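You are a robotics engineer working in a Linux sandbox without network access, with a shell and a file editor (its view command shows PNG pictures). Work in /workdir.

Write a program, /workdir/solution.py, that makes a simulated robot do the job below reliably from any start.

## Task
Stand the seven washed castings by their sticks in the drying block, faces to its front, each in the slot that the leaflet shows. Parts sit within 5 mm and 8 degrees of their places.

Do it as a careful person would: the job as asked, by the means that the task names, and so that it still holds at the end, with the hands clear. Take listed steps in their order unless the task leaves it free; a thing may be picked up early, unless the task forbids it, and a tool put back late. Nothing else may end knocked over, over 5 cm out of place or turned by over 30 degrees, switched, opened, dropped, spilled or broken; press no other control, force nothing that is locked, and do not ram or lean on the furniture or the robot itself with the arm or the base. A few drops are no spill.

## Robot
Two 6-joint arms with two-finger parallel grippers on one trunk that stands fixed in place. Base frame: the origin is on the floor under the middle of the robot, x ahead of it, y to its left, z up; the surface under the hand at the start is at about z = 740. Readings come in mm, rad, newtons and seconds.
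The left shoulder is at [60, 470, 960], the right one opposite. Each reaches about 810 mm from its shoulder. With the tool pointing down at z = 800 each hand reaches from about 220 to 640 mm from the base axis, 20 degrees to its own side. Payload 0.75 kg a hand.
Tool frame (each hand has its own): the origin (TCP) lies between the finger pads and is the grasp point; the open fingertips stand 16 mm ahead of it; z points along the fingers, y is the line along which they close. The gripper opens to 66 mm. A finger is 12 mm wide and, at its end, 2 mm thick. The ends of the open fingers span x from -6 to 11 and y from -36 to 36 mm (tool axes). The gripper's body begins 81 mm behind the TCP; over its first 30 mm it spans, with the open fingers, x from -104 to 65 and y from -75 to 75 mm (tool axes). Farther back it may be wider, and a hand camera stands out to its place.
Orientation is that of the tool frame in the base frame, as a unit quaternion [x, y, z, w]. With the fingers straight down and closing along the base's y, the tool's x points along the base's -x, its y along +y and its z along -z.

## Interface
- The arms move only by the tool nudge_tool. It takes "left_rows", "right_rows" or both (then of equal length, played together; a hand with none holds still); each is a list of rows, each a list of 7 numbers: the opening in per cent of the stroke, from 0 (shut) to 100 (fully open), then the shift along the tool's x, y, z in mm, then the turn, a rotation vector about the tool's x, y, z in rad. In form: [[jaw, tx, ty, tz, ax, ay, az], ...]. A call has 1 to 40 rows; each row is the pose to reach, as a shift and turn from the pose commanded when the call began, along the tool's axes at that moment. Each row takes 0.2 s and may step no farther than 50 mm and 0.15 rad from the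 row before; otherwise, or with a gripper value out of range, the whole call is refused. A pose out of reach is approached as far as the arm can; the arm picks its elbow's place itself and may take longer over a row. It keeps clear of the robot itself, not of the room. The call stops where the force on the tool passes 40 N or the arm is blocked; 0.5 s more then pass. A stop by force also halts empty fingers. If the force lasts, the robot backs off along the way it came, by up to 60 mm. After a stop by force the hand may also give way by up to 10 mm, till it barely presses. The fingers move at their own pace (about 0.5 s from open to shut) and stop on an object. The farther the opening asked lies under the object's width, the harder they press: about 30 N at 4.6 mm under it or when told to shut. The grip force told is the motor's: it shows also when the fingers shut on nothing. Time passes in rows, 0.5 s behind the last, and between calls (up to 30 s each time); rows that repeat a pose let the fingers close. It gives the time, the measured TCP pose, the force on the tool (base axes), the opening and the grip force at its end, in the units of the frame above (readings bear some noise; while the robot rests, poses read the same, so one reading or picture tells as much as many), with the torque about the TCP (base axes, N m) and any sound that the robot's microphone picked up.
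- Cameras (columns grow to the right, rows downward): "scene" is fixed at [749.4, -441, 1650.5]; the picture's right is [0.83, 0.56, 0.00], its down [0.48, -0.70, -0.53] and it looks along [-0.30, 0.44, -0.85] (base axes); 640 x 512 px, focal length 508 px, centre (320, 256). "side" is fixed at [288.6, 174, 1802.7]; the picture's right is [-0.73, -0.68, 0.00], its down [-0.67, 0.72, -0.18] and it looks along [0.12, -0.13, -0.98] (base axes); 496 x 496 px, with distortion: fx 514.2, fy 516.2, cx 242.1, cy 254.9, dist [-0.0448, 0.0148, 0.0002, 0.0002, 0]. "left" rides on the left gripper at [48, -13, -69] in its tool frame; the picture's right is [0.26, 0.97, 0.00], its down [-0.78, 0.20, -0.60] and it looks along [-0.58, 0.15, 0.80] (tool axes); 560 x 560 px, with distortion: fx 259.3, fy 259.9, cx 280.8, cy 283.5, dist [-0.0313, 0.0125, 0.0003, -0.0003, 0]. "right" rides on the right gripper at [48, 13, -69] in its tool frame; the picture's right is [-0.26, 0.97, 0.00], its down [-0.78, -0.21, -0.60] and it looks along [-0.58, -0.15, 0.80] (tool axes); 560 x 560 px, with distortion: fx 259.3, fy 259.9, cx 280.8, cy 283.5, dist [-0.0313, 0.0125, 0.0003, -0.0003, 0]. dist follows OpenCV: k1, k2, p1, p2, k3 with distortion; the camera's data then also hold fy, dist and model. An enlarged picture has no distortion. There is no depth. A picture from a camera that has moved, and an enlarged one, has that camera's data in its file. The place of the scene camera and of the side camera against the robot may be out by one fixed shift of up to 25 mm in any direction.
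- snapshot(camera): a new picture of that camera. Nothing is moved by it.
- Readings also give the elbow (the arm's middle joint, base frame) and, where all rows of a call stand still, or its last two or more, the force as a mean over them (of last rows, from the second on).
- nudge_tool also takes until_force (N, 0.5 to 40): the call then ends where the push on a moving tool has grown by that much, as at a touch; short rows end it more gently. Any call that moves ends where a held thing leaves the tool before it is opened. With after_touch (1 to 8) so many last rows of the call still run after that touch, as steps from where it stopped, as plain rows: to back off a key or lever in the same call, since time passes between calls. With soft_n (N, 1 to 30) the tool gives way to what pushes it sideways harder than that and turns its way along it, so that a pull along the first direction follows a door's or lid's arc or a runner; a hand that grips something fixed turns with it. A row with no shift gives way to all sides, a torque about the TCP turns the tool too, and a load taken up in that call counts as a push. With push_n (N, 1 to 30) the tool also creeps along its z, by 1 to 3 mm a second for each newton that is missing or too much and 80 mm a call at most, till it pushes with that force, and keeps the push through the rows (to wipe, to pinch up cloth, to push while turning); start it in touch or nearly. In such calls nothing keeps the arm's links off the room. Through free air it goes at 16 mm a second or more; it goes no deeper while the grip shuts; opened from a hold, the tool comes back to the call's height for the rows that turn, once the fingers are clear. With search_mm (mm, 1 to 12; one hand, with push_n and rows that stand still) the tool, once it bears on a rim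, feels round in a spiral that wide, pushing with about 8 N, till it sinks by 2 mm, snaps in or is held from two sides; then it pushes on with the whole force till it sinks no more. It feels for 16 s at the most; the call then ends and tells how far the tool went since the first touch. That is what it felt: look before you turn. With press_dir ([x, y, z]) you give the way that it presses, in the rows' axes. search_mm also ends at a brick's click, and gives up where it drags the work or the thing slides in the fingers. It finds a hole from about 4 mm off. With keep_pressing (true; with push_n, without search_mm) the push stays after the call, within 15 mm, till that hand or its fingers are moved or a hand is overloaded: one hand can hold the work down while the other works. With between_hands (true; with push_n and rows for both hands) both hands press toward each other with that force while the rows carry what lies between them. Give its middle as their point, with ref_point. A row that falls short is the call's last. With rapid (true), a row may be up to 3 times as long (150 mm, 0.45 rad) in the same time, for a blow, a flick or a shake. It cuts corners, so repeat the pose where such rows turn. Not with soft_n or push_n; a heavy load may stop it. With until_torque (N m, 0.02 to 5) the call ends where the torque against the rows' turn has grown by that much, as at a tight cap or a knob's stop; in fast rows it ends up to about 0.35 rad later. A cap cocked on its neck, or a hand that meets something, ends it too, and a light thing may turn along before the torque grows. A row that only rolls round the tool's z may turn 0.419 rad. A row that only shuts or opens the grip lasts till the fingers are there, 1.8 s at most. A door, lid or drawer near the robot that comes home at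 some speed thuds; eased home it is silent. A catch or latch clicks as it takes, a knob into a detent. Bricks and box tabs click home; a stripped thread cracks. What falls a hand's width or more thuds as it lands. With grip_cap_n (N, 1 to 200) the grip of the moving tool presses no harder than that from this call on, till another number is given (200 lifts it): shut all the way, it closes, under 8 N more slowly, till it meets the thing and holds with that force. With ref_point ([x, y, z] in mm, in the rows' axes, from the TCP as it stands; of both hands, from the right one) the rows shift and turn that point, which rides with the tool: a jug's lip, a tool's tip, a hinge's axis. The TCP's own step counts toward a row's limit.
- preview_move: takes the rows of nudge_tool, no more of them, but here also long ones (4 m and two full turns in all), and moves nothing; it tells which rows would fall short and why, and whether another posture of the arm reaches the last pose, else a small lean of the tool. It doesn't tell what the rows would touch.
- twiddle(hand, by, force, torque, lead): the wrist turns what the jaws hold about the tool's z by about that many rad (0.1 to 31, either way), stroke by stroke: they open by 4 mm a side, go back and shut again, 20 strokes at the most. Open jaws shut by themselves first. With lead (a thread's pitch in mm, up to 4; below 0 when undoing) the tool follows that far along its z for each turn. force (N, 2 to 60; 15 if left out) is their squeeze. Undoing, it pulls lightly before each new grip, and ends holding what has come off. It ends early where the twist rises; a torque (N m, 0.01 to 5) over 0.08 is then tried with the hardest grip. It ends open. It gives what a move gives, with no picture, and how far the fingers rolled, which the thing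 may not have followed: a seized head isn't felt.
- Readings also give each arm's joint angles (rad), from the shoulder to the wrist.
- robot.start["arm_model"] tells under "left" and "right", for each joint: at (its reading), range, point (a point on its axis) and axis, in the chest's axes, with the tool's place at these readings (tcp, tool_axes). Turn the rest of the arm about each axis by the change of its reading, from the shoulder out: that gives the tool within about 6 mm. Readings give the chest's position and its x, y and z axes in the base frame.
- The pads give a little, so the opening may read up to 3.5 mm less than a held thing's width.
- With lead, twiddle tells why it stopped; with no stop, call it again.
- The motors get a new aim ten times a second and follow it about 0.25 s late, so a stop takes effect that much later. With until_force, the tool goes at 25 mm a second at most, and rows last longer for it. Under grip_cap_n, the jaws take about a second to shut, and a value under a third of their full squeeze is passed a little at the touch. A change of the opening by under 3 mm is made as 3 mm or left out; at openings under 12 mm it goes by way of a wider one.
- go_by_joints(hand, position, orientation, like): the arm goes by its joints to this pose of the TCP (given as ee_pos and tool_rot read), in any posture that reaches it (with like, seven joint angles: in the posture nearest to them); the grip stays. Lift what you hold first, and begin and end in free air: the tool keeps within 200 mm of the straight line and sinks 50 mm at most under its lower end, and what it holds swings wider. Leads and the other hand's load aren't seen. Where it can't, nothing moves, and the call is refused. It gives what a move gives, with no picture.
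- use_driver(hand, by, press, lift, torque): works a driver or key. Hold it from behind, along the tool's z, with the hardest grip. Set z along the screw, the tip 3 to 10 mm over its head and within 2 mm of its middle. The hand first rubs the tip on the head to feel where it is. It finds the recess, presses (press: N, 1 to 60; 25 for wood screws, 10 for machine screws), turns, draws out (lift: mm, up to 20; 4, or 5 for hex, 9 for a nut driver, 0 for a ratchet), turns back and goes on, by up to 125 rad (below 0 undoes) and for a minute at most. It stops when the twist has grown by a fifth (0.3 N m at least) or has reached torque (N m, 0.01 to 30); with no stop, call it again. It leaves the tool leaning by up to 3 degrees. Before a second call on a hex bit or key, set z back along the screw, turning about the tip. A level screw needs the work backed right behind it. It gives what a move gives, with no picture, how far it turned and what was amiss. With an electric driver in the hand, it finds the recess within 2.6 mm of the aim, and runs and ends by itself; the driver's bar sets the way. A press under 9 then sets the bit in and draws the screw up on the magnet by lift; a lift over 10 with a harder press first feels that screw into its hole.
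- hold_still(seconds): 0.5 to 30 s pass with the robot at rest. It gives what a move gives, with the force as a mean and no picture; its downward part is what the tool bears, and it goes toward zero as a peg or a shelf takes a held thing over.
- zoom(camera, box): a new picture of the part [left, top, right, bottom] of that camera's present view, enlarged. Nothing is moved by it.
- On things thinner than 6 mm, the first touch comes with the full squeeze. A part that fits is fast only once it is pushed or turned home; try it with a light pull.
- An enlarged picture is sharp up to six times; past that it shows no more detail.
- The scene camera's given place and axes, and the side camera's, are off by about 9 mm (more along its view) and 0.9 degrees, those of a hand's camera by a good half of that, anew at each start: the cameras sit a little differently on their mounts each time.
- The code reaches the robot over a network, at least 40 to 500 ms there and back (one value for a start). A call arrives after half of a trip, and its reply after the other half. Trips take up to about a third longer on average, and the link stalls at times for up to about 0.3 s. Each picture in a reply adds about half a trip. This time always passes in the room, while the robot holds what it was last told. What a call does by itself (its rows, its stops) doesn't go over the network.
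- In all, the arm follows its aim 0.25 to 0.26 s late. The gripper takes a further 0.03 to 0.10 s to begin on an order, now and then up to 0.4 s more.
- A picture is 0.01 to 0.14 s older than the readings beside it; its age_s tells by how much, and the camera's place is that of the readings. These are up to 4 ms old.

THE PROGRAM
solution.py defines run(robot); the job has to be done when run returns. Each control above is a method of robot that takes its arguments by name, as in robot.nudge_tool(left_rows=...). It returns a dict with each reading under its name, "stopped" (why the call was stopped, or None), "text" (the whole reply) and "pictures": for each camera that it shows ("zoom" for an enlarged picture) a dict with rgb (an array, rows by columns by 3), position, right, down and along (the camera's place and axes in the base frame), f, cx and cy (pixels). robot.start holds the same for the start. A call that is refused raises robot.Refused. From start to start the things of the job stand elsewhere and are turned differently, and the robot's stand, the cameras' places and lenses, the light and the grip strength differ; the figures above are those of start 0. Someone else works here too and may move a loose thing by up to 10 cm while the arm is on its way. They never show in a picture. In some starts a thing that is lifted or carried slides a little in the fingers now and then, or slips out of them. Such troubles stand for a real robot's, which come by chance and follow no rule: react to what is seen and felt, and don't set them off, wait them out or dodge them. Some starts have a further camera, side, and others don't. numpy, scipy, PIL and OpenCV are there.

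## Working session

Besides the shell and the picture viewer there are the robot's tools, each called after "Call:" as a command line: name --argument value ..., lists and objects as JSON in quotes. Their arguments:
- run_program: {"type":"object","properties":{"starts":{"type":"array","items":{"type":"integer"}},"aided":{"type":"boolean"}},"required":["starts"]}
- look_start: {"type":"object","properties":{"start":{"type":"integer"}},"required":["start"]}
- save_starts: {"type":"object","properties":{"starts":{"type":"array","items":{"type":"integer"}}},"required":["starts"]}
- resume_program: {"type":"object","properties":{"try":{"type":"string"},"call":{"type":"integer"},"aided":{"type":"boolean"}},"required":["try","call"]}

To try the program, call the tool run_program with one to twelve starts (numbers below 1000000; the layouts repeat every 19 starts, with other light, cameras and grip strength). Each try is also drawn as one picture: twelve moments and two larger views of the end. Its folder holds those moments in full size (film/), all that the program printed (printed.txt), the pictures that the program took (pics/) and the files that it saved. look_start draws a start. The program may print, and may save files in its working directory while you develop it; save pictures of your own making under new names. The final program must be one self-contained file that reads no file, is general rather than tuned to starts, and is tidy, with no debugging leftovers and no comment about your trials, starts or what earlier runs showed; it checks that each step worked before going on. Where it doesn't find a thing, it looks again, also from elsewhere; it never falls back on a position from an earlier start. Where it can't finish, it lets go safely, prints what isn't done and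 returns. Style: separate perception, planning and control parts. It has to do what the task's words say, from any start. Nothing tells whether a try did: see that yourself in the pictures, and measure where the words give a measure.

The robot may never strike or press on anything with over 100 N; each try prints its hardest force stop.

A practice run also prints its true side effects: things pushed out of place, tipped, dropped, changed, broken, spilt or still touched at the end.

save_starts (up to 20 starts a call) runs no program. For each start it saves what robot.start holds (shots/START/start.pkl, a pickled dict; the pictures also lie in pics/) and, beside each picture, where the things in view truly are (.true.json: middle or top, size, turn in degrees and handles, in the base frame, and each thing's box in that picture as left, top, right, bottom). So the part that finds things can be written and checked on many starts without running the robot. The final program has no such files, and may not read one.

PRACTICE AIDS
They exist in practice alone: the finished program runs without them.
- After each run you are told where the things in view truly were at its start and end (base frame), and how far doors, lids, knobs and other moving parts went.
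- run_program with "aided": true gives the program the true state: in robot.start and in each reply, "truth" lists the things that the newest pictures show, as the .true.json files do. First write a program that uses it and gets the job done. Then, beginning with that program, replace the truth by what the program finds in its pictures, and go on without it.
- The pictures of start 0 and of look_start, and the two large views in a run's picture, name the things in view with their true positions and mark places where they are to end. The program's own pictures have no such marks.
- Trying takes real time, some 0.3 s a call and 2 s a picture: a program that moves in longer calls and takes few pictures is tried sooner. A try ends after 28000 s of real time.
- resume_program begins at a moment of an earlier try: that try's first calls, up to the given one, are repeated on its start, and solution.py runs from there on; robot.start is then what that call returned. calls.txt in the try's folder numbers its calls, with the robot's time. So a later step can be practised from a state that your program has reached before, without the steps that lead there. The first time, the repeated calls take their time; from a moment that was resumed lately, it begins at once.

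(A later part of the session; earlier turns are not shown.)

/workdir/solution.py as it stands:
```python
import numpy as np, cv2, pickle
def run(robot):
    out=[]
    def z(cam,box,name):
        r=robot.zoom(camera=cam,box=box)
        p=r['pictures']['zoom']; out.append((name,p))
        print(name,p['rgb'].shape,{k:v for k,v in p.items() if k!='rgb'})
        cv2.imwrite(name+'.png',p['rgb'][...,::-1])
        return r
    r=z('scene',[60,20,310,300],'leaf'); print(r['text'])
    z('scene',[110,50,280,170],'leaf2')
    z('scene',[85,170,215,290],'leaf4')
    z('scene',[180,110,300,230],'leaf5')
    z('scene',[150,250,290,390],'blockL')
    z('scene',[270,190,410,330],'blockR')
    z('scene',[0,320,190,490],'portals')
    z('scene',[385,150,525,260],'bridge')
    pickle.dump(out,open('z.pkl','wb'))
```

Call:
run_program --starts '[11]' --aided true

```text
start 11: the program ran to its end; ended at 1 s after 8 calls; force stops 0; side effects: none; picture: runs/003_start11/film.png
truly, at the start (base frame, mm): drying block middle [443.0, -5.0, 771.0], turned -90.0 degrees; washed stone portal middle [379.0, 390.0, 764.0], turned -90.0 degrees; washed brick portal middle [376.0, 260.0, 764.0], turned -90.0 degrees; washed bridge face middle [376.0, -282.0, 764.0], turned -90.0 degrees; washed left-hand stone wall middle [327.0, -87.0, 764.0], turned -90.0 degrees; washed right-hand stone wall middle [383.0, -413.0, 764.0], turned -90.0 degrees; washed left-hand brick wall middle [327.0, 123.0, 764.0], turned -90.0 degrees; washed right-hand brick wall middle [327.0, 12.0, 764.0], turned -90.0 degrees; long work board middle [375.0, -5.0, 750.0], turned -90.0 degrees; drying leaflet middle [687.0, 24.0, 873.0], turned -81.0 degrees; red lead middle [571.0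, 624.0, 742.0]; yellow lead middle [619.0, 607.0, 742.0]
truly, at the end (base frame, mm): drying block middle [443.0, -5.0, 771.0], turned -90.0 degrees; washed stone portal middle [379.0, 390.0, 764.0], turned -90.0 degrees; washed brick portal middle [376.0, 260.0, 764.0], turned -90.0 degrees; washed bridge face middle [376.0, -282.0, 764.0], turned -90.0 degrees; washed left-hand stone wall middle [327.0, -87.0, 764.0], turned -90.0 degrees; washed right-hand stone wall middle [383.0, -413.0, 764.0], turned -90.0 degrees; washed left-hand brick wall middle [327.0, 123.0, 764.0], turned -90.0 degrees; washed right-hand brick wall middle [327.0, 12.0, 764.0], turned -90.0 degrees; long work board middle [375.0, -5.0, 750.0], turned -90.0 degrees; drying leaflet middle [687.0, 24.0, 873.0], turned -81.0 degrees; red lead middle [571.0, 624.0, 742.0]; yellow lead middle [619.0, 607.0, 742.0]
leaf (512, 640, 3) {'position': array([-204.7,  467.7, 1449.2]), 'right': array([-0.6281, -0.7781,  0.    ]), 'down': array([-0.4927,  0.3977, -0.774 ]), 'along': array([ 0.6022, -0.4862, -0.6332]), 'f': 1271.2, 'cx': 566.9, 'cy': 431.5, 'age_s': 0.053}
1.83 times; it has an f, cx and cy of its own
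leaf2 (512, 640, 3) {'position': array([-204.7,  467.7, 1449.2]), 'right': array([-0.6281, -0.7781,  0.    ]), 'down': array([-0.4927,  0.3977, -0.774 ]), 'along': array([ 0.6022, -0.4862, -0.6332]), 'f': 2617.2, 'cx': 790.6, 'cy': 805.6, 'age_s': 0.079}
leaf4 (512, 640, 3) {'position': array([-204.7,  467.7, 1449.2]), 'right': array([-0.6281, -0.7781,  0.    ]), 'down': array([-0.4927,  0.3977, -0.774 ]), 'along': array([ 0.6022, -0.4862, -0.6332]), 'f': 2966.2, 'cx': 1045.3, 'cy': 366.9, 'age_s': 0.095}
leaf5 (512, 640, 3) {'position': array([-204.7,  467.7, 1449.2]), 'right': array([-0.6281, -0.7781,  0.    ]), 'down': array([-0.4927,  0.3977, -0.774 ]), 'along': array([ 0.6022, -0.4862, -0.6332]), 'f': 2966.2, 'cx': 661.3, 'cy': 622.9, 'age_s': 0.054}
blockL (512, 640, 3) {'position': array([-204.7,  467.7, 1449.2]), 'right': array([-0.6281, -0.7781,  0.    ]), 'down': array([-0.4927,  0.3977, -0.774 ]), 'along': array([ 0.6022, -0.4862, -0.6332]), 'f': 2542.4, 'cx': 685.7, 'cy': 21.9, 'age_s': 0.08}
blockR (512, 640, 3) {'position': array([-204.7,  467.7, 1449.2]), 'right': array([-0.6281, -0.7781,  0.    ]), 'down': array([-0.4927,  0.3977, -0.774 ]), 'along': array([ 0.6022, -0.4862, -0.6332]), 'f': 2542.4, 'cx': 246.9, 'cy': 241.4, 'age_s': 0.097}
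portals (512, 640, 3) {'position': array([-204.7,  467.7, 1449.2]), 'right': array([-0.6281, -0.7781,  0.    ]), 'down': array([-0.4927,  0.3977, -0.774 ]), 'along': array([ 0.6022, -0.4862, -0.6332]), 'f': 2093.8, 'cx': 963.8, 'cy': -192.8, 'age_s': 0.046}
bridge (512, 640, 3) {'position': array([-204.7,  467.7, 1449.2]), 'right': array([-0.6281, -0.7781,  0.    ]), 'down': array([-0.4927,  0.3977, -0.774 ]), 'along': array([ 0.6022, -0.4862, -0.6332]), 'f': 3178.0, 'cx': -297.1, 'cy': 489.1, 'age_s': 0.072}
```

```bash
cd /workdir; ls -R runs/003_start11 | head -50; ls; cat > mont.py <<'E'
import sys,cv2,numpy as np
def mont(ims,cols,out,scale=1.0):
    ims=[cv2.imread(i) if isinstance(i,str) else i for i in ims]
    h=max(i.shape[0] for i in ims); w=max(i.shape[1] for i in ims)
    P=[]
    for i in ims:
        p=np.zeros((h,w,3),np.uint8); p[:i.shape[0],:i.shape[1]]=i; P.append(p)
    while len(P)%cols: P.append(P[0]*0)
    m=np.vstack([np.hstack(P[k:k+cols]) for k in range(0,len(P),cols)])
    if scale!=1: m=cv2.resize(m,None,fx=scale,fy=scale,interpolation=cv2.INTER_AREA if scale<1 else cv2.INTER_CUBIC)
    cv2.imwrite(out,m)
if __name__=='__main__':
    mont(sys.argv[4:],int(sys.argv[2]),sys.argv[1],float(sys.argv[3]))
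E
D=$(dirname $(find runs/003_start11 -name leaf.png)); python mont.py v/a.png 2 1 $D/leaf.png $D/leaf2.png $D/leaf4.png $D/leaf5.png;  python mont.py v/b.png 2 1 $D/blockL.png $D/blockR.png $D/portals.png $D/bridge.png
```

```text
runs/003_start11:
blockL.png
blockR.png
bridge.png
calls.txt
film
film.png
leaf.png
leaf2.png
leaf4.png
leaf5.png
pics
portals.png
printed.txt
solution.py
z.pkl

runs/003_start11/film:
00_0s.png
01_0s.png
02_0s.png
03_0s.png
04_0s.png
05_0s.png
06_1s.png
07_1s.png
08_1s.png
09_1s.png
10_1s.png
11_1s.png

runs/003_start11/pics:
000_left.json
000_left.png
000_right.json
000_right.png
000_scene.json
000_scene.png
000_side.json
000_side.png
001_zoom.json
001_zoom.png
002_zoom.json
002_zoom.png
003_zoom.json
003_zoom.png
004_zoom.json
004_zoom.png
005_zoom.json
005_zoom.png
pics
runs
shots
solution.py
start0
v
```

View /workdir/v/a.png

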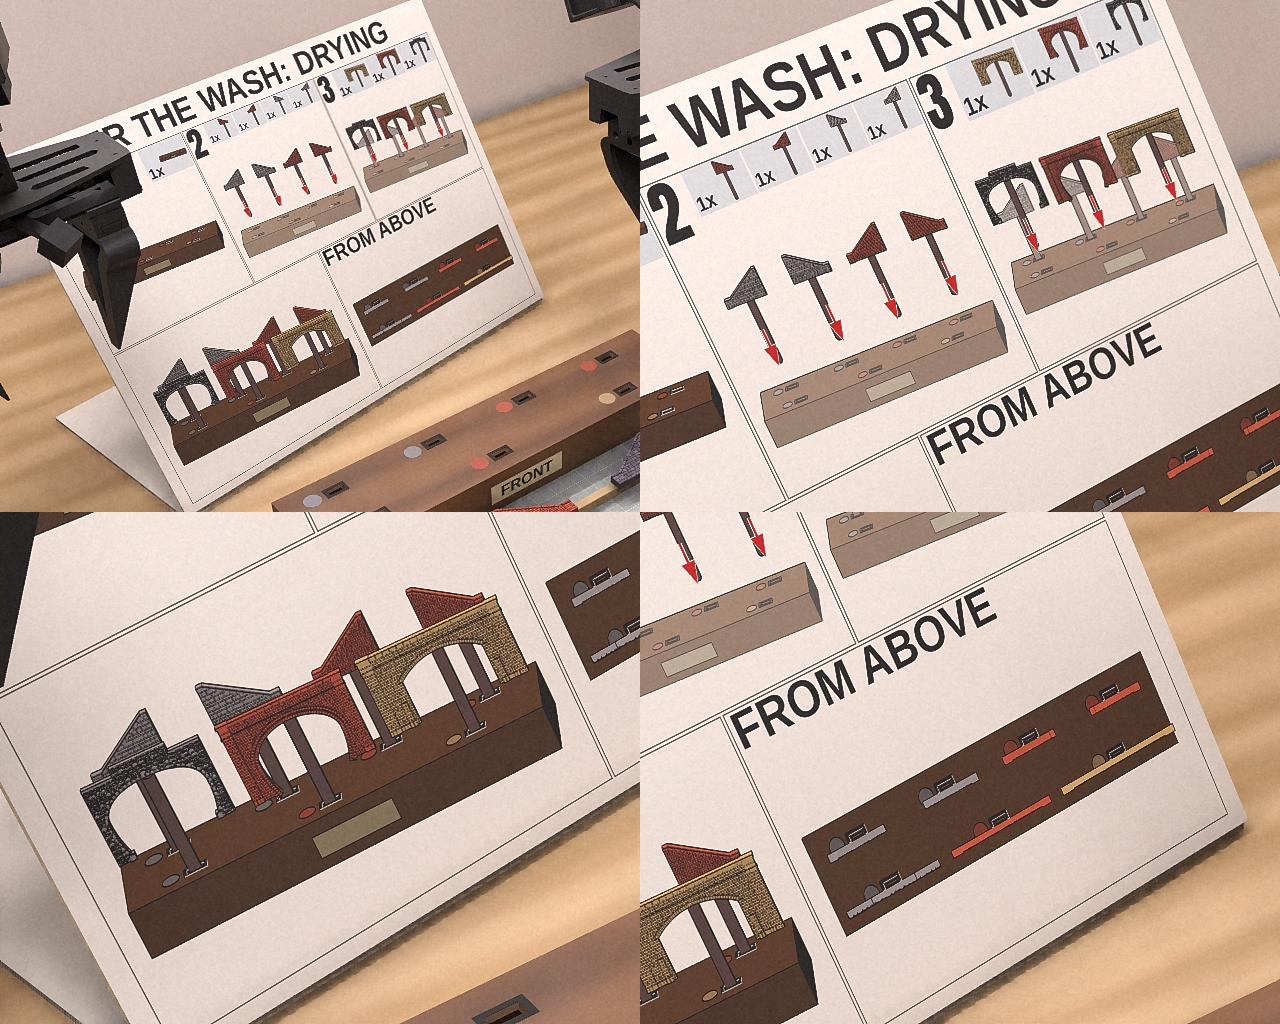

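View /workdir/v/b.png

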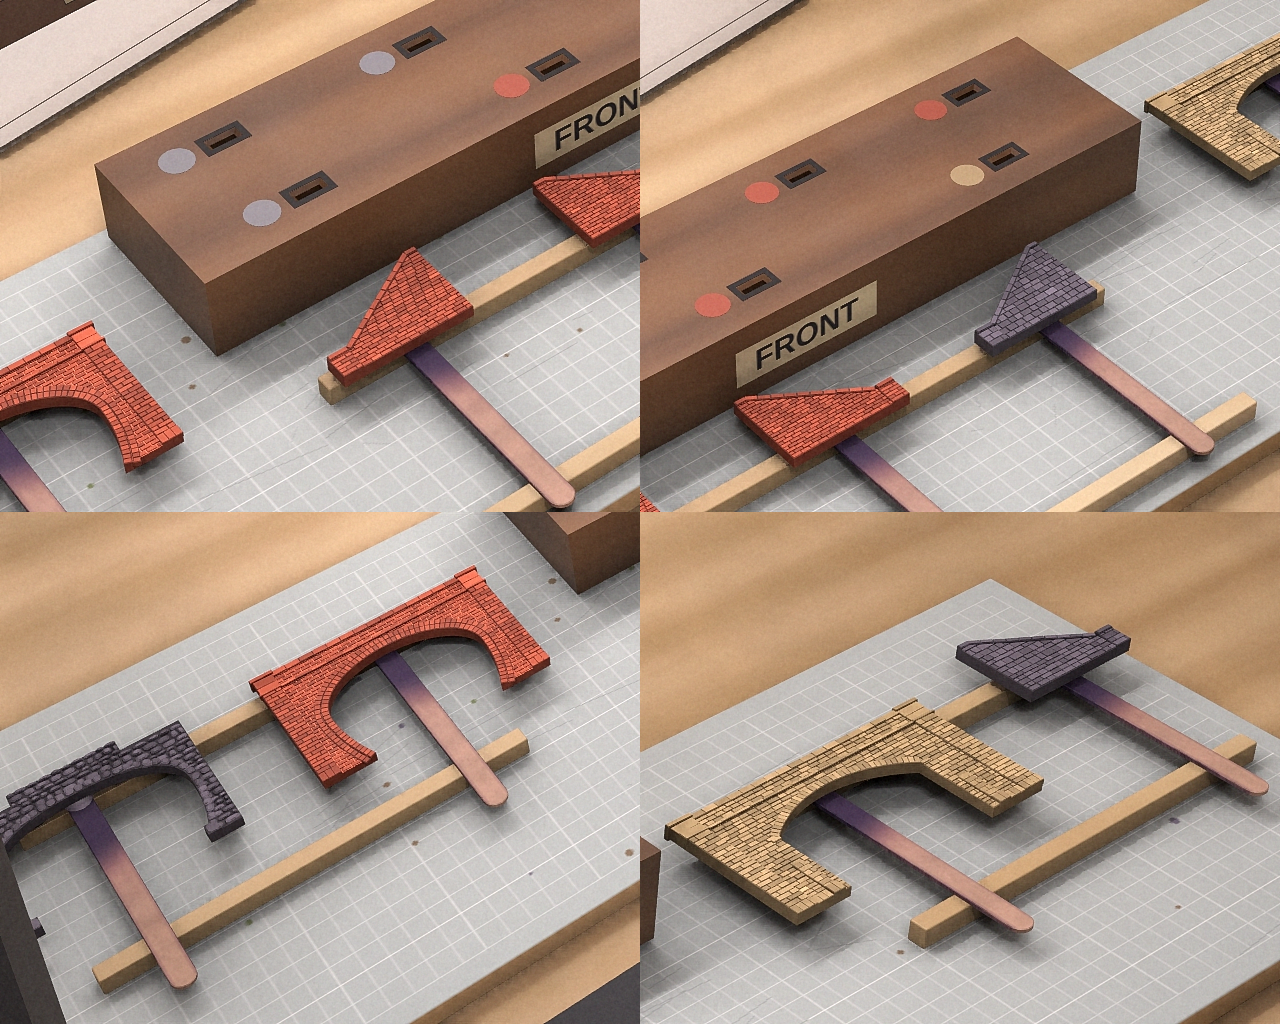

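```bash
cd /workdir
python - <<'E'
import pickle,numpy as np,cv2
def ray(p,u,v): return p['along']+p['right']*(u-p['cx'])/p['f']+p['down']*(v-p['cy'])/p['f']
def hit(p,u,v,z):
    d=ray(p,u,v); return p['position']+d*(z-p['position'][2])/d[2]
def P(i,c='scene'): return pickle.load(open(f'shots/{i}/start.pkl','rb'))['pictures'][c]
for z in (800,833):
    print(z)
    print(hit(P(11),400,430,z).round(),hit(P(11),600,262,z).round())
    print(hit(P(3),57,140,z).round(),hit(P(3),400,500,z).round())
    print(hit(P(7),362,455,z).round(),hit(P(7),485,106,z).round())
    print(hit(P(6),575,440,z).round(),hit(P(6),400,120,z).round())
ims=[]
for i in (12,13,14,15,16,18):
    im=P(i)['rgb'][...,::-1].copy(); cv2.putText(im,str(i),(10,30),0,1,(0,255,255),2); ims.append(im)
from mont import mont
mont(ims,3,'v/a.png',0.8)
E
```

```text
800
[115.  94. 800.] [ 145. -340.  800.]
[173. 638. 800.] [ 160. -408.  800.]
[187. 588. 800.] [ 194. -631.  800.]
[142. 550. 800.] [ 174. -384.  800.]
833
[ 98. 113. 833.] [ 128. -299.  833.]
[163. 601. 833.] [ 150. -413.  833.]
[182. 605. 833.] [ 190. -581.  833.]
[160. 572. 833.] [ 191. -324.  833.]
```

View /workdir/v/a.png

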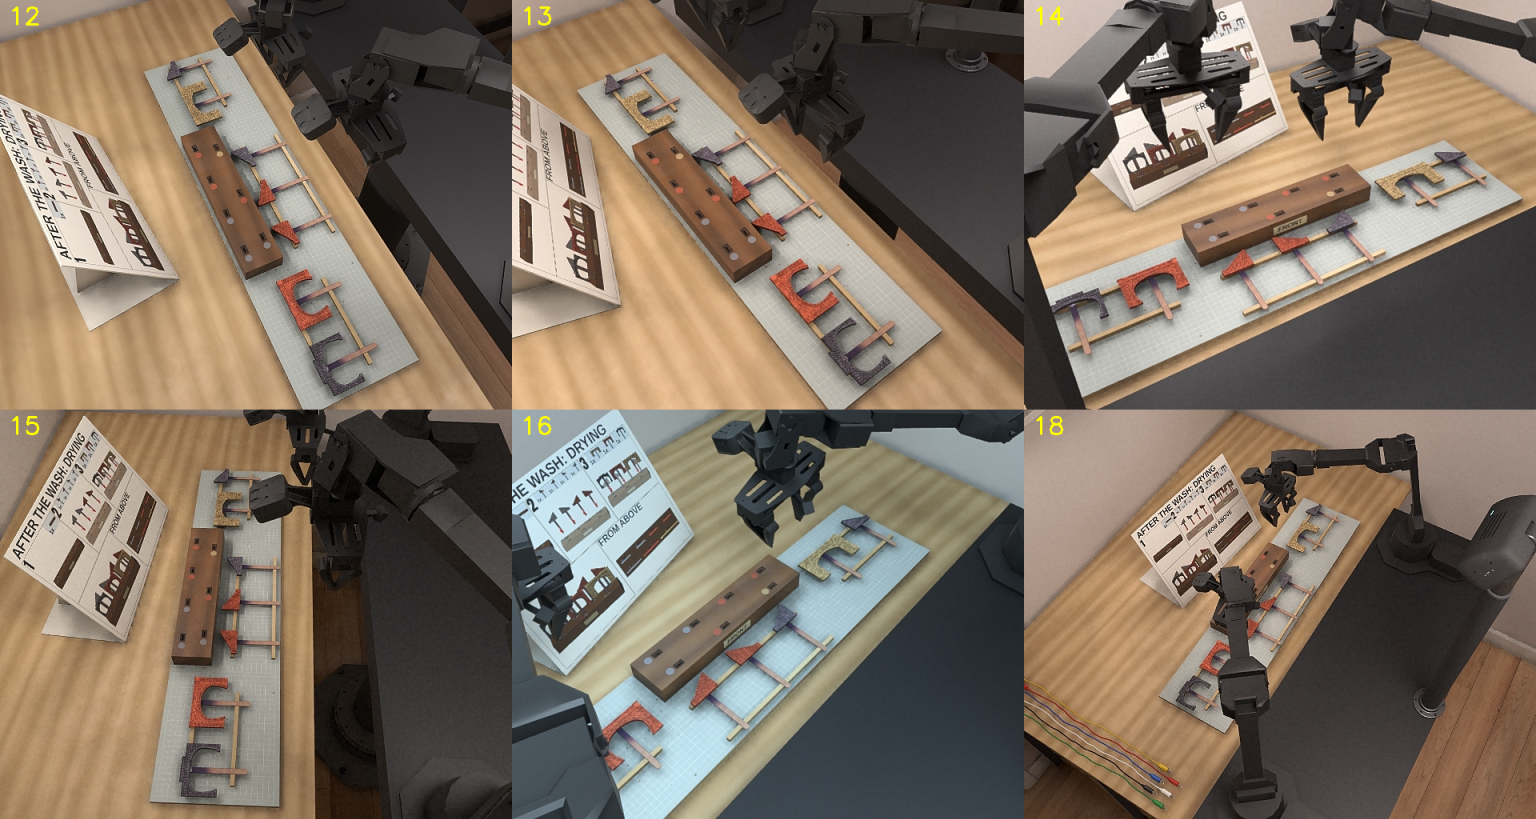

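```bash
cd /workdir
cat > explib.py <<'E'
import numpy as np, cv2, pickle
from scipy.spatial.transform import Rotation as Rot
def pose(r,h):
    T=np.eye(4); T[:3,:3]=Rot.from_quat(r[h+'_tool_rot']).as_matrix(); T[:3,3]=r[h+'_ee_pos']; return T
def mk(p,pitch=0,yaw=0):
    T=np.eye(4); T[:3,:3]=Rot.from_euler('z',yaw,degrees=True).as_matrix()@Rot.from_euler('y',-pitch,degrees=True).as_matrix()@np.diag([-1,1,-1.]); T[:3,3]=p; return T
class X:
    def __init__(s,robot):
        s.robot=robot; s.r=robot.start; s.jaw={'left':100,'right':100}; s.log=[]
        s.cmd={h:pose(s.r,h) for h in ('left','right')}
    def go(s,h,T,step=25,jaw=None,hold=0,**kw):
        if jaw is not None: s.jaw[h]=jaw
        D=np.linalg.inv(s.cmd[h])@T; t=D[:3,3]; w=Rot.from_matrix(D[:3,:3]).as_rotvec()
        n=int(max(1,np.ceil(np.linalg.norm(t)/step),np.ceil(np.linalg.norm(w)/0.1)))
        rows=[[s.jaw[h],*(t*k/n),*(w*k/n)] for k in range(1,n+1)]
        rows+=rows[-1:]*hold
        s.r=s.robot.nudge_tool(**{h+'_rows':[[float(v) for v in r] for r in rows]},**kw); s.cmd[h]=T.copy()
        M=pose(s.r,h); 
        print(h,'t',s.r['t'],'cmd',T[:3,3].round(1),'err',(M[:3,3]-T[:3,3]).round(1),np.degrees(Rot.from_matrix(M[:3,:3]@T[:3,:3].T).as_rotvec()).round(1),'F',s.r[h+'_contact_force'],'open',s.r[h+'_opening'],s.r['stopped'],list(s.r.get('pictures',{})))
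        return s.r
    def snap(s,cam,name,box=None):
        r=s.robot.snapshot(camera=cam) if box is None else s.robot.zoom(camera=cam,box=box)
        p=r['pictures'][cam if box is None else 'zoom']
        s.log.append(dict(name=name,cam=cam,pic=p,r={k:v for k,v in s.r.items() if k!='pictures'},truth=r.get('truth')))
        cv2.imwrite(name+'.png',p['rgb'][...,::-1]); return r
    def save(s): pickle.dump(s.log,open('log.pkl','wb'))
E
cat explib.py - > solution.py <<'E'
def run(robot):
    x=X(robot)
    r=x.go('right',mk([330,-330,1000])); print(r['text'])
    for k,y in enumerate((390,260,130,20)):
        x.go('left',mk([400,y,900],-25))
        x.go('left',mk([400,y,900],-25),hold=3)
        r=x.snap('left',f'L{k}')
        x.snap('left',f'Lz{k}',[120,60,440,380])
    print(r['text'],list(r))
    x.go('left',mk([400,70,900],20)); x.snap('left','Lb0'); x.snap('left','Lb1',[140,60,420,340])
    x.go('left',mk([440,100,860],0),jaw=40); x.snap('left','Lb2');x.snap('left','Lb3',[140,140,420,420])
    x.go('left',mk([420,130,880],65),jaw=0); x.snap('left','Lb4')
    x.go('left',mk([440,130,860],65),jaw=17); x.snap('left','Lb5')
    x.snap('scene','S0')
    x.go('left',mk([330,330,1000]),jaw=100)
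    for k,y in enumerate((-410,-280,-90)):
        x.go('right',mk([400,y,900],-25))
        x.snap('right',f'R{k}')
        x.snap('right',f'Rz{k}',[120,60,440,380])
    x.save()
E
```

```text
(no output)
```

Call:
run_program --starts '[11]' --aided true

```text
start 11: the program ran to its end; ended at 35 s after 38 calls; force stops 0; side effects: none; picture: runs/004_start11/film.png
truly, at the start (base frame, mm): drying block middle [443.0, -5.0, 771.0], turned -90.0 degrees; washed stone portal middle [379.0, 390.0, 764.0], turned -90.0 degrees; washed brick portal middle [376.0, 260.0, 764.0], turned -90.0 degrees; washed bridge face middle [376.0, -282.0, 764.0], turned -90.0 degrees; washed left-hand stone wall middle [327.0, -87.0, 764.0], turned -90.0 degrees; washed right-hand stone wall middle [383.0, -413.0, 764.0], turned -90.0 degrees; washed left-hand brick wall middle [327.0, 123.0, 764.0], turned -90.0 degrees; washed right-hand brick wall middle [327.0, 12.0, 764.0], turned -90.0 degrees; long work board middle [375.0, -5.0, 750.0], turned -90.0 degrees; drying leaflet middle [687.0, 24.0, 873.0], turned -81.0 degrees; red lead middle [571.0, 624.0, 742.0]; yellow lead middle [619.0, 607.0, 742.0]
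truly, at the end (base frame, mm): drying block middle [443.0, -5.0, 771.0], turned -90.0 degrees; washed stone portal middle [379.0, 390.0, 764.0], turned -90.0 degrees; washed brick portal middle [376.0, 260.0, 764.0], turned -90.0 degrees; washed bridge face middle [376.0, -282.0, 764.0], turned -90.0 degrees; washed left-hand stone wall middle [327.0, -87.0, 764.0], turned -90.0 degrees; washed right-hand stone wall middle [383.0, -413.0, 764.0], turned -90.0 degrees; washed left-hand brick wall middle [327.0, 123.0, 764.0], turned -90.0 degrees; washed right-hand brick wall middle [327.0, 12.0, 764.0], turned -90.0 degrees; long work board middle [375.0, -5.0, 750.0], turned -90.0 degrees; drying leaflet middle [687.0, 24.0, 873.0], turned -81.0 degrees; red lead middle [571.0, 624.0, 742.0]
.0, 1.0, 0.003, -0.005]
left_contact_force: [-0.5, 0.6, -0.3]
left_ft_torque: [-0.05, -0.07, -0.03]
left_opening: 66.0
left_finger_force: 0.1
left_joint angles: [0.415, 0.229, 0.0, 1.429, -0.002, 1.496, 0.414]
left_elbow: [175.0, 419.2, 1239.1]
right_ee_pos: [330.2, -328.2, 997.6]
right_tool_rot: [0.0, 1.0, 0.001, -0.006]
right_contact_force: [4.2, 1.4, 1.8]
right_ft_torque: [-0.08, 0.1, 0.0]
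right_opening: 66.0
right_finger_force: 0.0
right_joint angles: [0.478, -0.147, 0.0, 1.946, 0.007, 1.353, 0.476]
right_elbow: [72.8, -463.1, 1264.9]
right joints allow a turn about the tool's z of: [2.443, -3.491]
chest position: [0.1, 0.0, 960.0]
chest axes: [[1.0, 0.0, 0.0], [0.0, 1.0, 0.0], [0.0, 0.0, 1.0]]
left t 5.0 cmd [400. 390. 900.] err [ 3.4 -2.   6.3] [-0.3 -1.5  0.2] F [-0.2, -0.7, 1.6] open 66.0 None []
left t 6.4 cmd [400. 390. 900.] err [ 2.6 -1.   4.6] [-0.3 -1.1  0.1] F [-1.2, -1.2, 0.8] open 66.0 None []
left t 8.5 cmd [400. 260. 900.] err [0.2 2.2 2.7] [-0.2 -0.6  0. ] F [-5.0, 1.0, -0.4] open 66.0 None []
left t 9.9 cmd [400. 260. 900.] err [0.7 1.5 3. ] [-0.1 -0.6 -0.1] F [-4.2, 2.6, -0.3] open 66.0 None []
left t 12.0 cmd [400. 130. 900.] err [0.4 2.6 2.5] [ 0.  -0.6  0.1] F [-5.8, 5.5, -0.5] open 66.0 None []
left t 13.4 cmd [400. 130. 900.] err [1.  2.1 2.1] [ 0.  -0.6  0.1] F [-5.1, 5.6, -0.3] open 66.0 None []
left t 15.1 cmd [400.  20. 900.] err [ 2.8 39.   1.4] [ 0.2 -0.5  0.2] F [-5.2, 5.1, -1.1] open 66.0 None []
left t 16.5 cmd [400.  20. 900.] err [ 3.  38.6  1.8] [ 0.  -0.6  0.2] F [-3.1, 4.7, -0.7] open 66.0 None []
taken ['stopped', 'text', 'taken', 'truth', 'pictures']
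left t 19.0 cmd [400.  70. 900.] err [  0.4  38.6 -11.3] [1.5 0.9 0.1] F [3.6, -5.1, -0.7] open 66.0 None []
left t 20.7 cmd [440. 100. 860.] err [-0.3 38.   3.2] [ 0.1 -0.6 -0.1] F [-4.4, 4.1, -0.4] open 26.0 None []
left t 24.1 cmd [420. 130. 880.] err [ 3.3 36.4  6.5] [-0.6 -0.3  0.3] F [0.4, -1.1, 1.4] open 0.0 None []
left t 25.2 cmd [440. 130. 860.] err [-0.4 39.3  4.5] [ 0.  -0.5  0.2] F [-3.1, 2.7, 2.0] open 11.0 None []
left t 28.5 cmd [ 330.  330. 1000.] err [-1.1 35.9 -6. ] [0.3 0.3 0. ] F [0.1, -0.7, -1.3] open 65.5 None []
right t 30.3 cmd [ 400. -410.  900.] err [-3.3  2.2  0.4] [ 0.9 -0.3  0. ] F [-4.7, -1.6, -0.2] open 66.0 None []
right t 32.5 cmd [ 400. -280.  900.] err [-2.2 -0.3  2.3] [ 0.7 -0.   0.1] F [-6.0, -1.8, 0.0] open 66.0 None []
right t 35.0 cmd [400. -90. 900.] err [ 1.  -0.2  4. ] [ 0.3 -0.  -0.1] F [-8.0, -6.3, -1.7] open 66.0 None []
```

```bash
cd /workdir; D=runs/004_start11; python mont.py v/a.png 3 1 $D/L0.png $D/Lz0.png $D/Lz1.png $D/L2.png $D/Lz2.png $D/Rz1.png;  python mont.py v/b.png 3 1 $D/Lb0.png $D/Lb1.png $D/Lb2.png $D/Lb4.png $D/Lb5.png $D/S0.png
```

```text
(no output)
```

View /workdir/v/a.png

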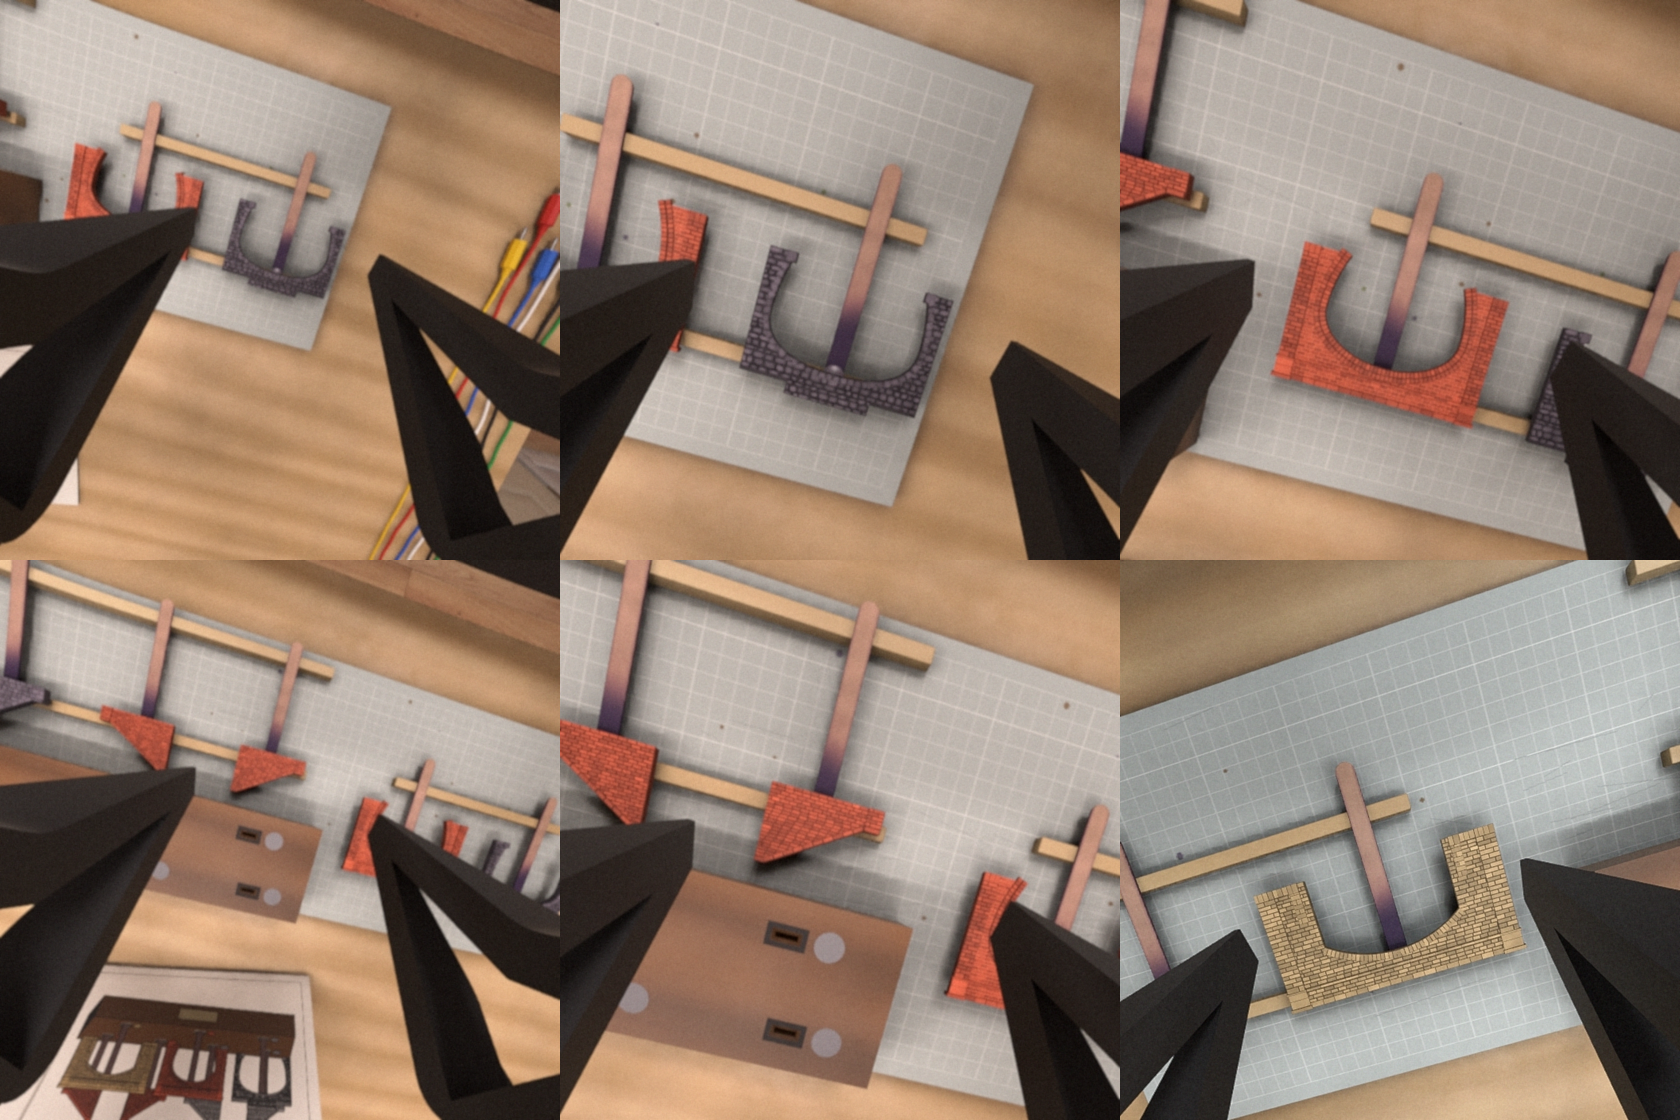

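View /workdir/v/b.png

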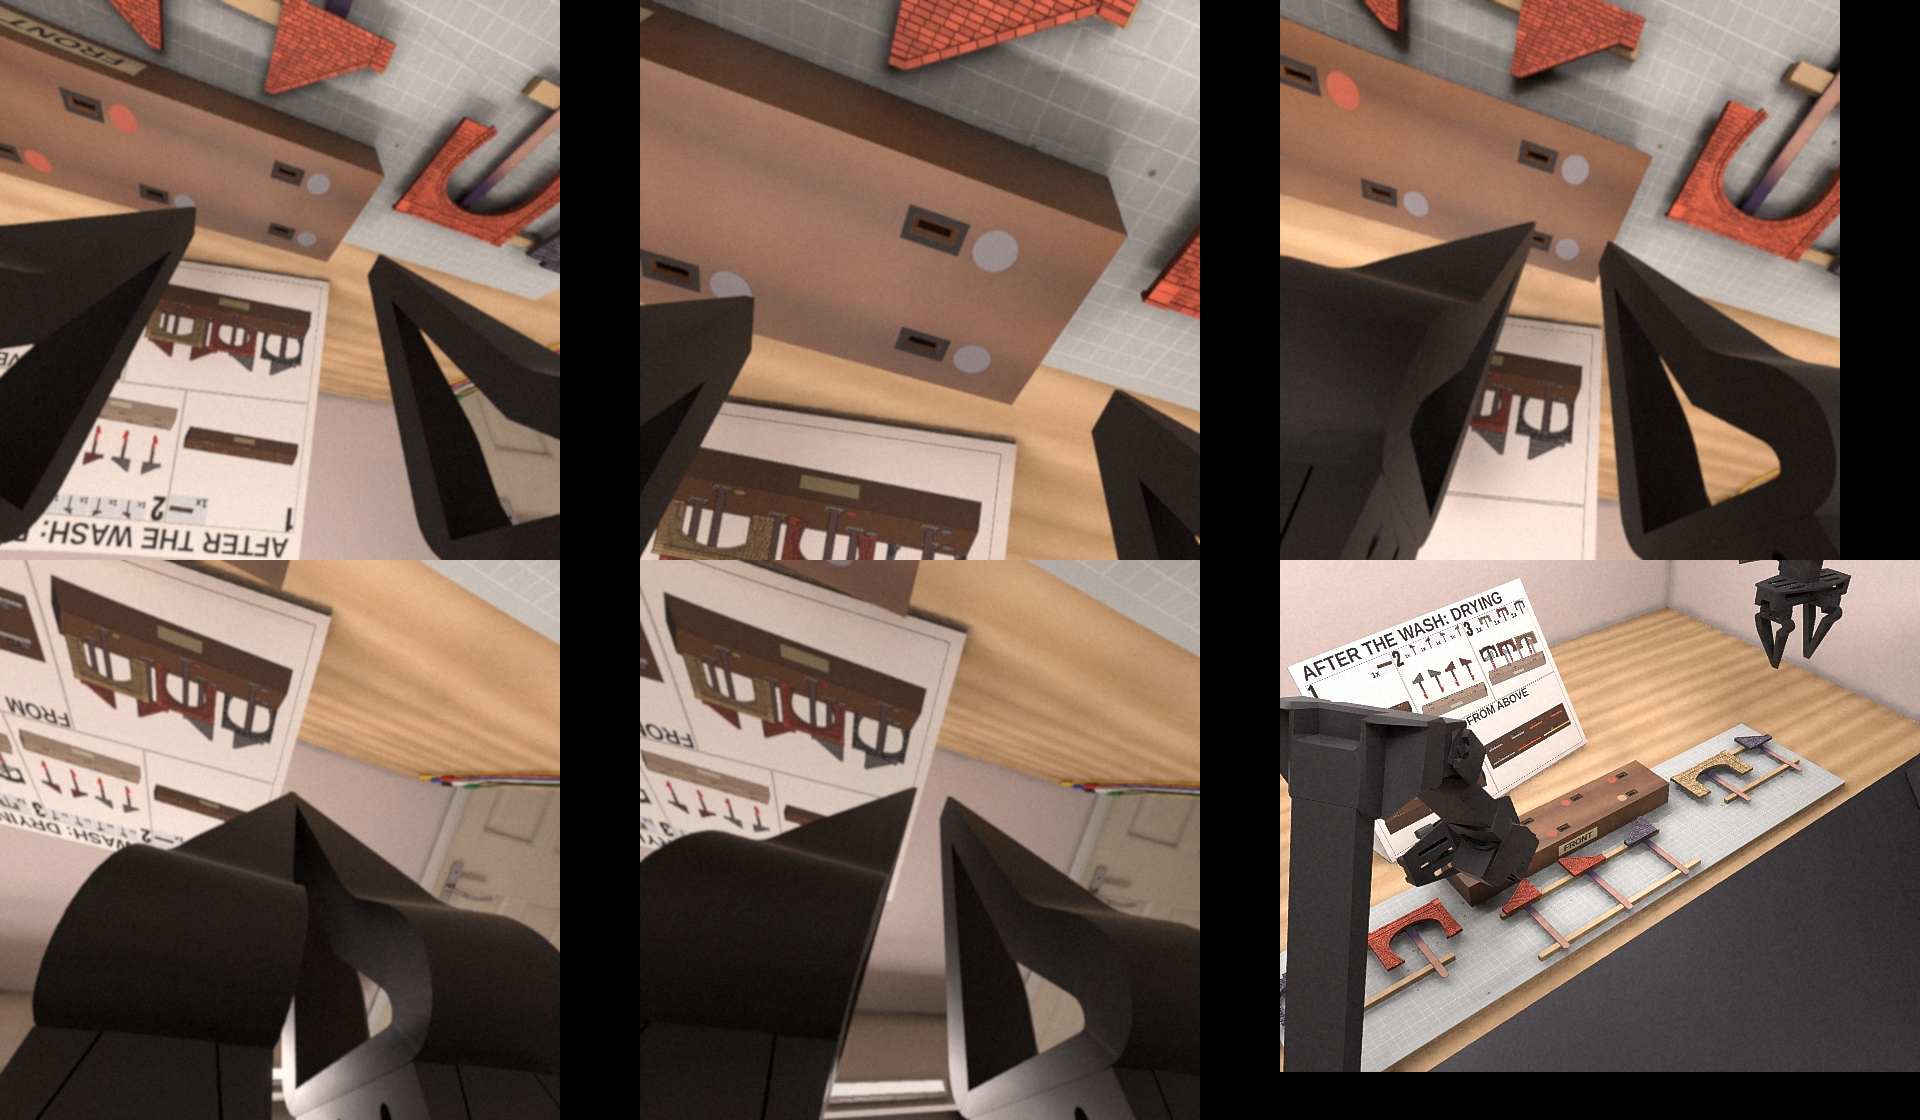

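```bash
cd /workdir
cat > geo.py <<'E'
import numpy as np, cv2, pickle
from scipy.spatial.transform import Rotation as Rot
from scipy.optimize import least_squares, minimize
from scipy import ndimage as ndi
class Cam:
    def __init__(s,p):
        s.rgb=p['rgb']; R=np.array([p['right'],p['down'],p['along']]).T; u,_,v=np.linalg.svd(R); s.R=u@v; s.t=np.array(p['position'],float)
        s.fx=p['f']; s.fy=p.get('fy',p['f']); s.cx=p['cx']; s.cy=p['cy']; s.d=np.array(p.get('dist',[0]*5),float)
    def moved(s,x):
        import copy; c=copy.copy(s); c.R=Rot.from_rotvec(x[:3]).as_matrix()@s.R; c.t=s.t+x[3:6]; return c
    def proj(s,P):
        Q=(P-s.t)@s.R; z=np.maximum(Q[...,2],1e-3); x=Q[...,0]/z; y=Q[...,1]/z; r=np.minimum(x*x+y*y,4); k1,k2,p1,p2,k3=s.d
        g=1+k1*r+k2*r*r
        return np.stack([s.fx*(x*g+2*p1*x*y+p2*(r+2*x*x))+s.cx-.5,s.fy*(y*g+p1*(r+2*y*y)+2*p2*x*y)+s.cy-.5],-1)
    def ray(s,uv):
        uv=np.asarray(uv,float).reshape(-1,1,2)+.5
        n=cv2.undistortPoints(uv,np.array([[s.fx,0,s.cx],[0,s.fy,s.cy],[0,0,1]]),s.d).reshape(-1,2)
        return np.c_[n,np.ones(len(n))]@s.R.T
    def hit(s,uv,z):
        d=s.ray(uv); return s.t+d*((z-s.t[2])/d[:,2])[:,None]
    def ortho(s,x0,x1,y0,y1,z,res,img=None):
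        # rows: x from x1 down to x0 ; cols: y from y1 down to y0 (seen from the robot)
        xs=np.arange(x1,x0-1e-6,-res); ys=np.arange(y1,y0-1e-6,-res)
        P=np.stack(np.broadcast_arrays(xs[:,None],ys[None,:],z),-1); uv=s.proj(P).astype(np.float32)
        return cv2.remap(s.rgb if img is None else img,uv[...,0],uv[...,1],cv2.INTER_CUBIC)
def load(run): return {e['name']:e for e in pickle.load(open(f'runs/{run}/log.pkl','rb'))}
E
python - <<'E'
from geo import *
from mont import mont
L=load('004_start11')
ims=[]
for n in ('L0','L2','L3','R0','R1','R2'):
    c=Cam(L[n]['pic']); o=c.ortho(240,520,-480,480,751,1.0)[...,::-1].copy()
    f=lambda x,y:(int(480-y),int(520-x))
    cv2.rectangle(o,f(260,445),f(490,-455),(0,255,0),1)
    ims.append(o)
mont(ims,2,'v/a.png')
E
```

```text
(no output)
```

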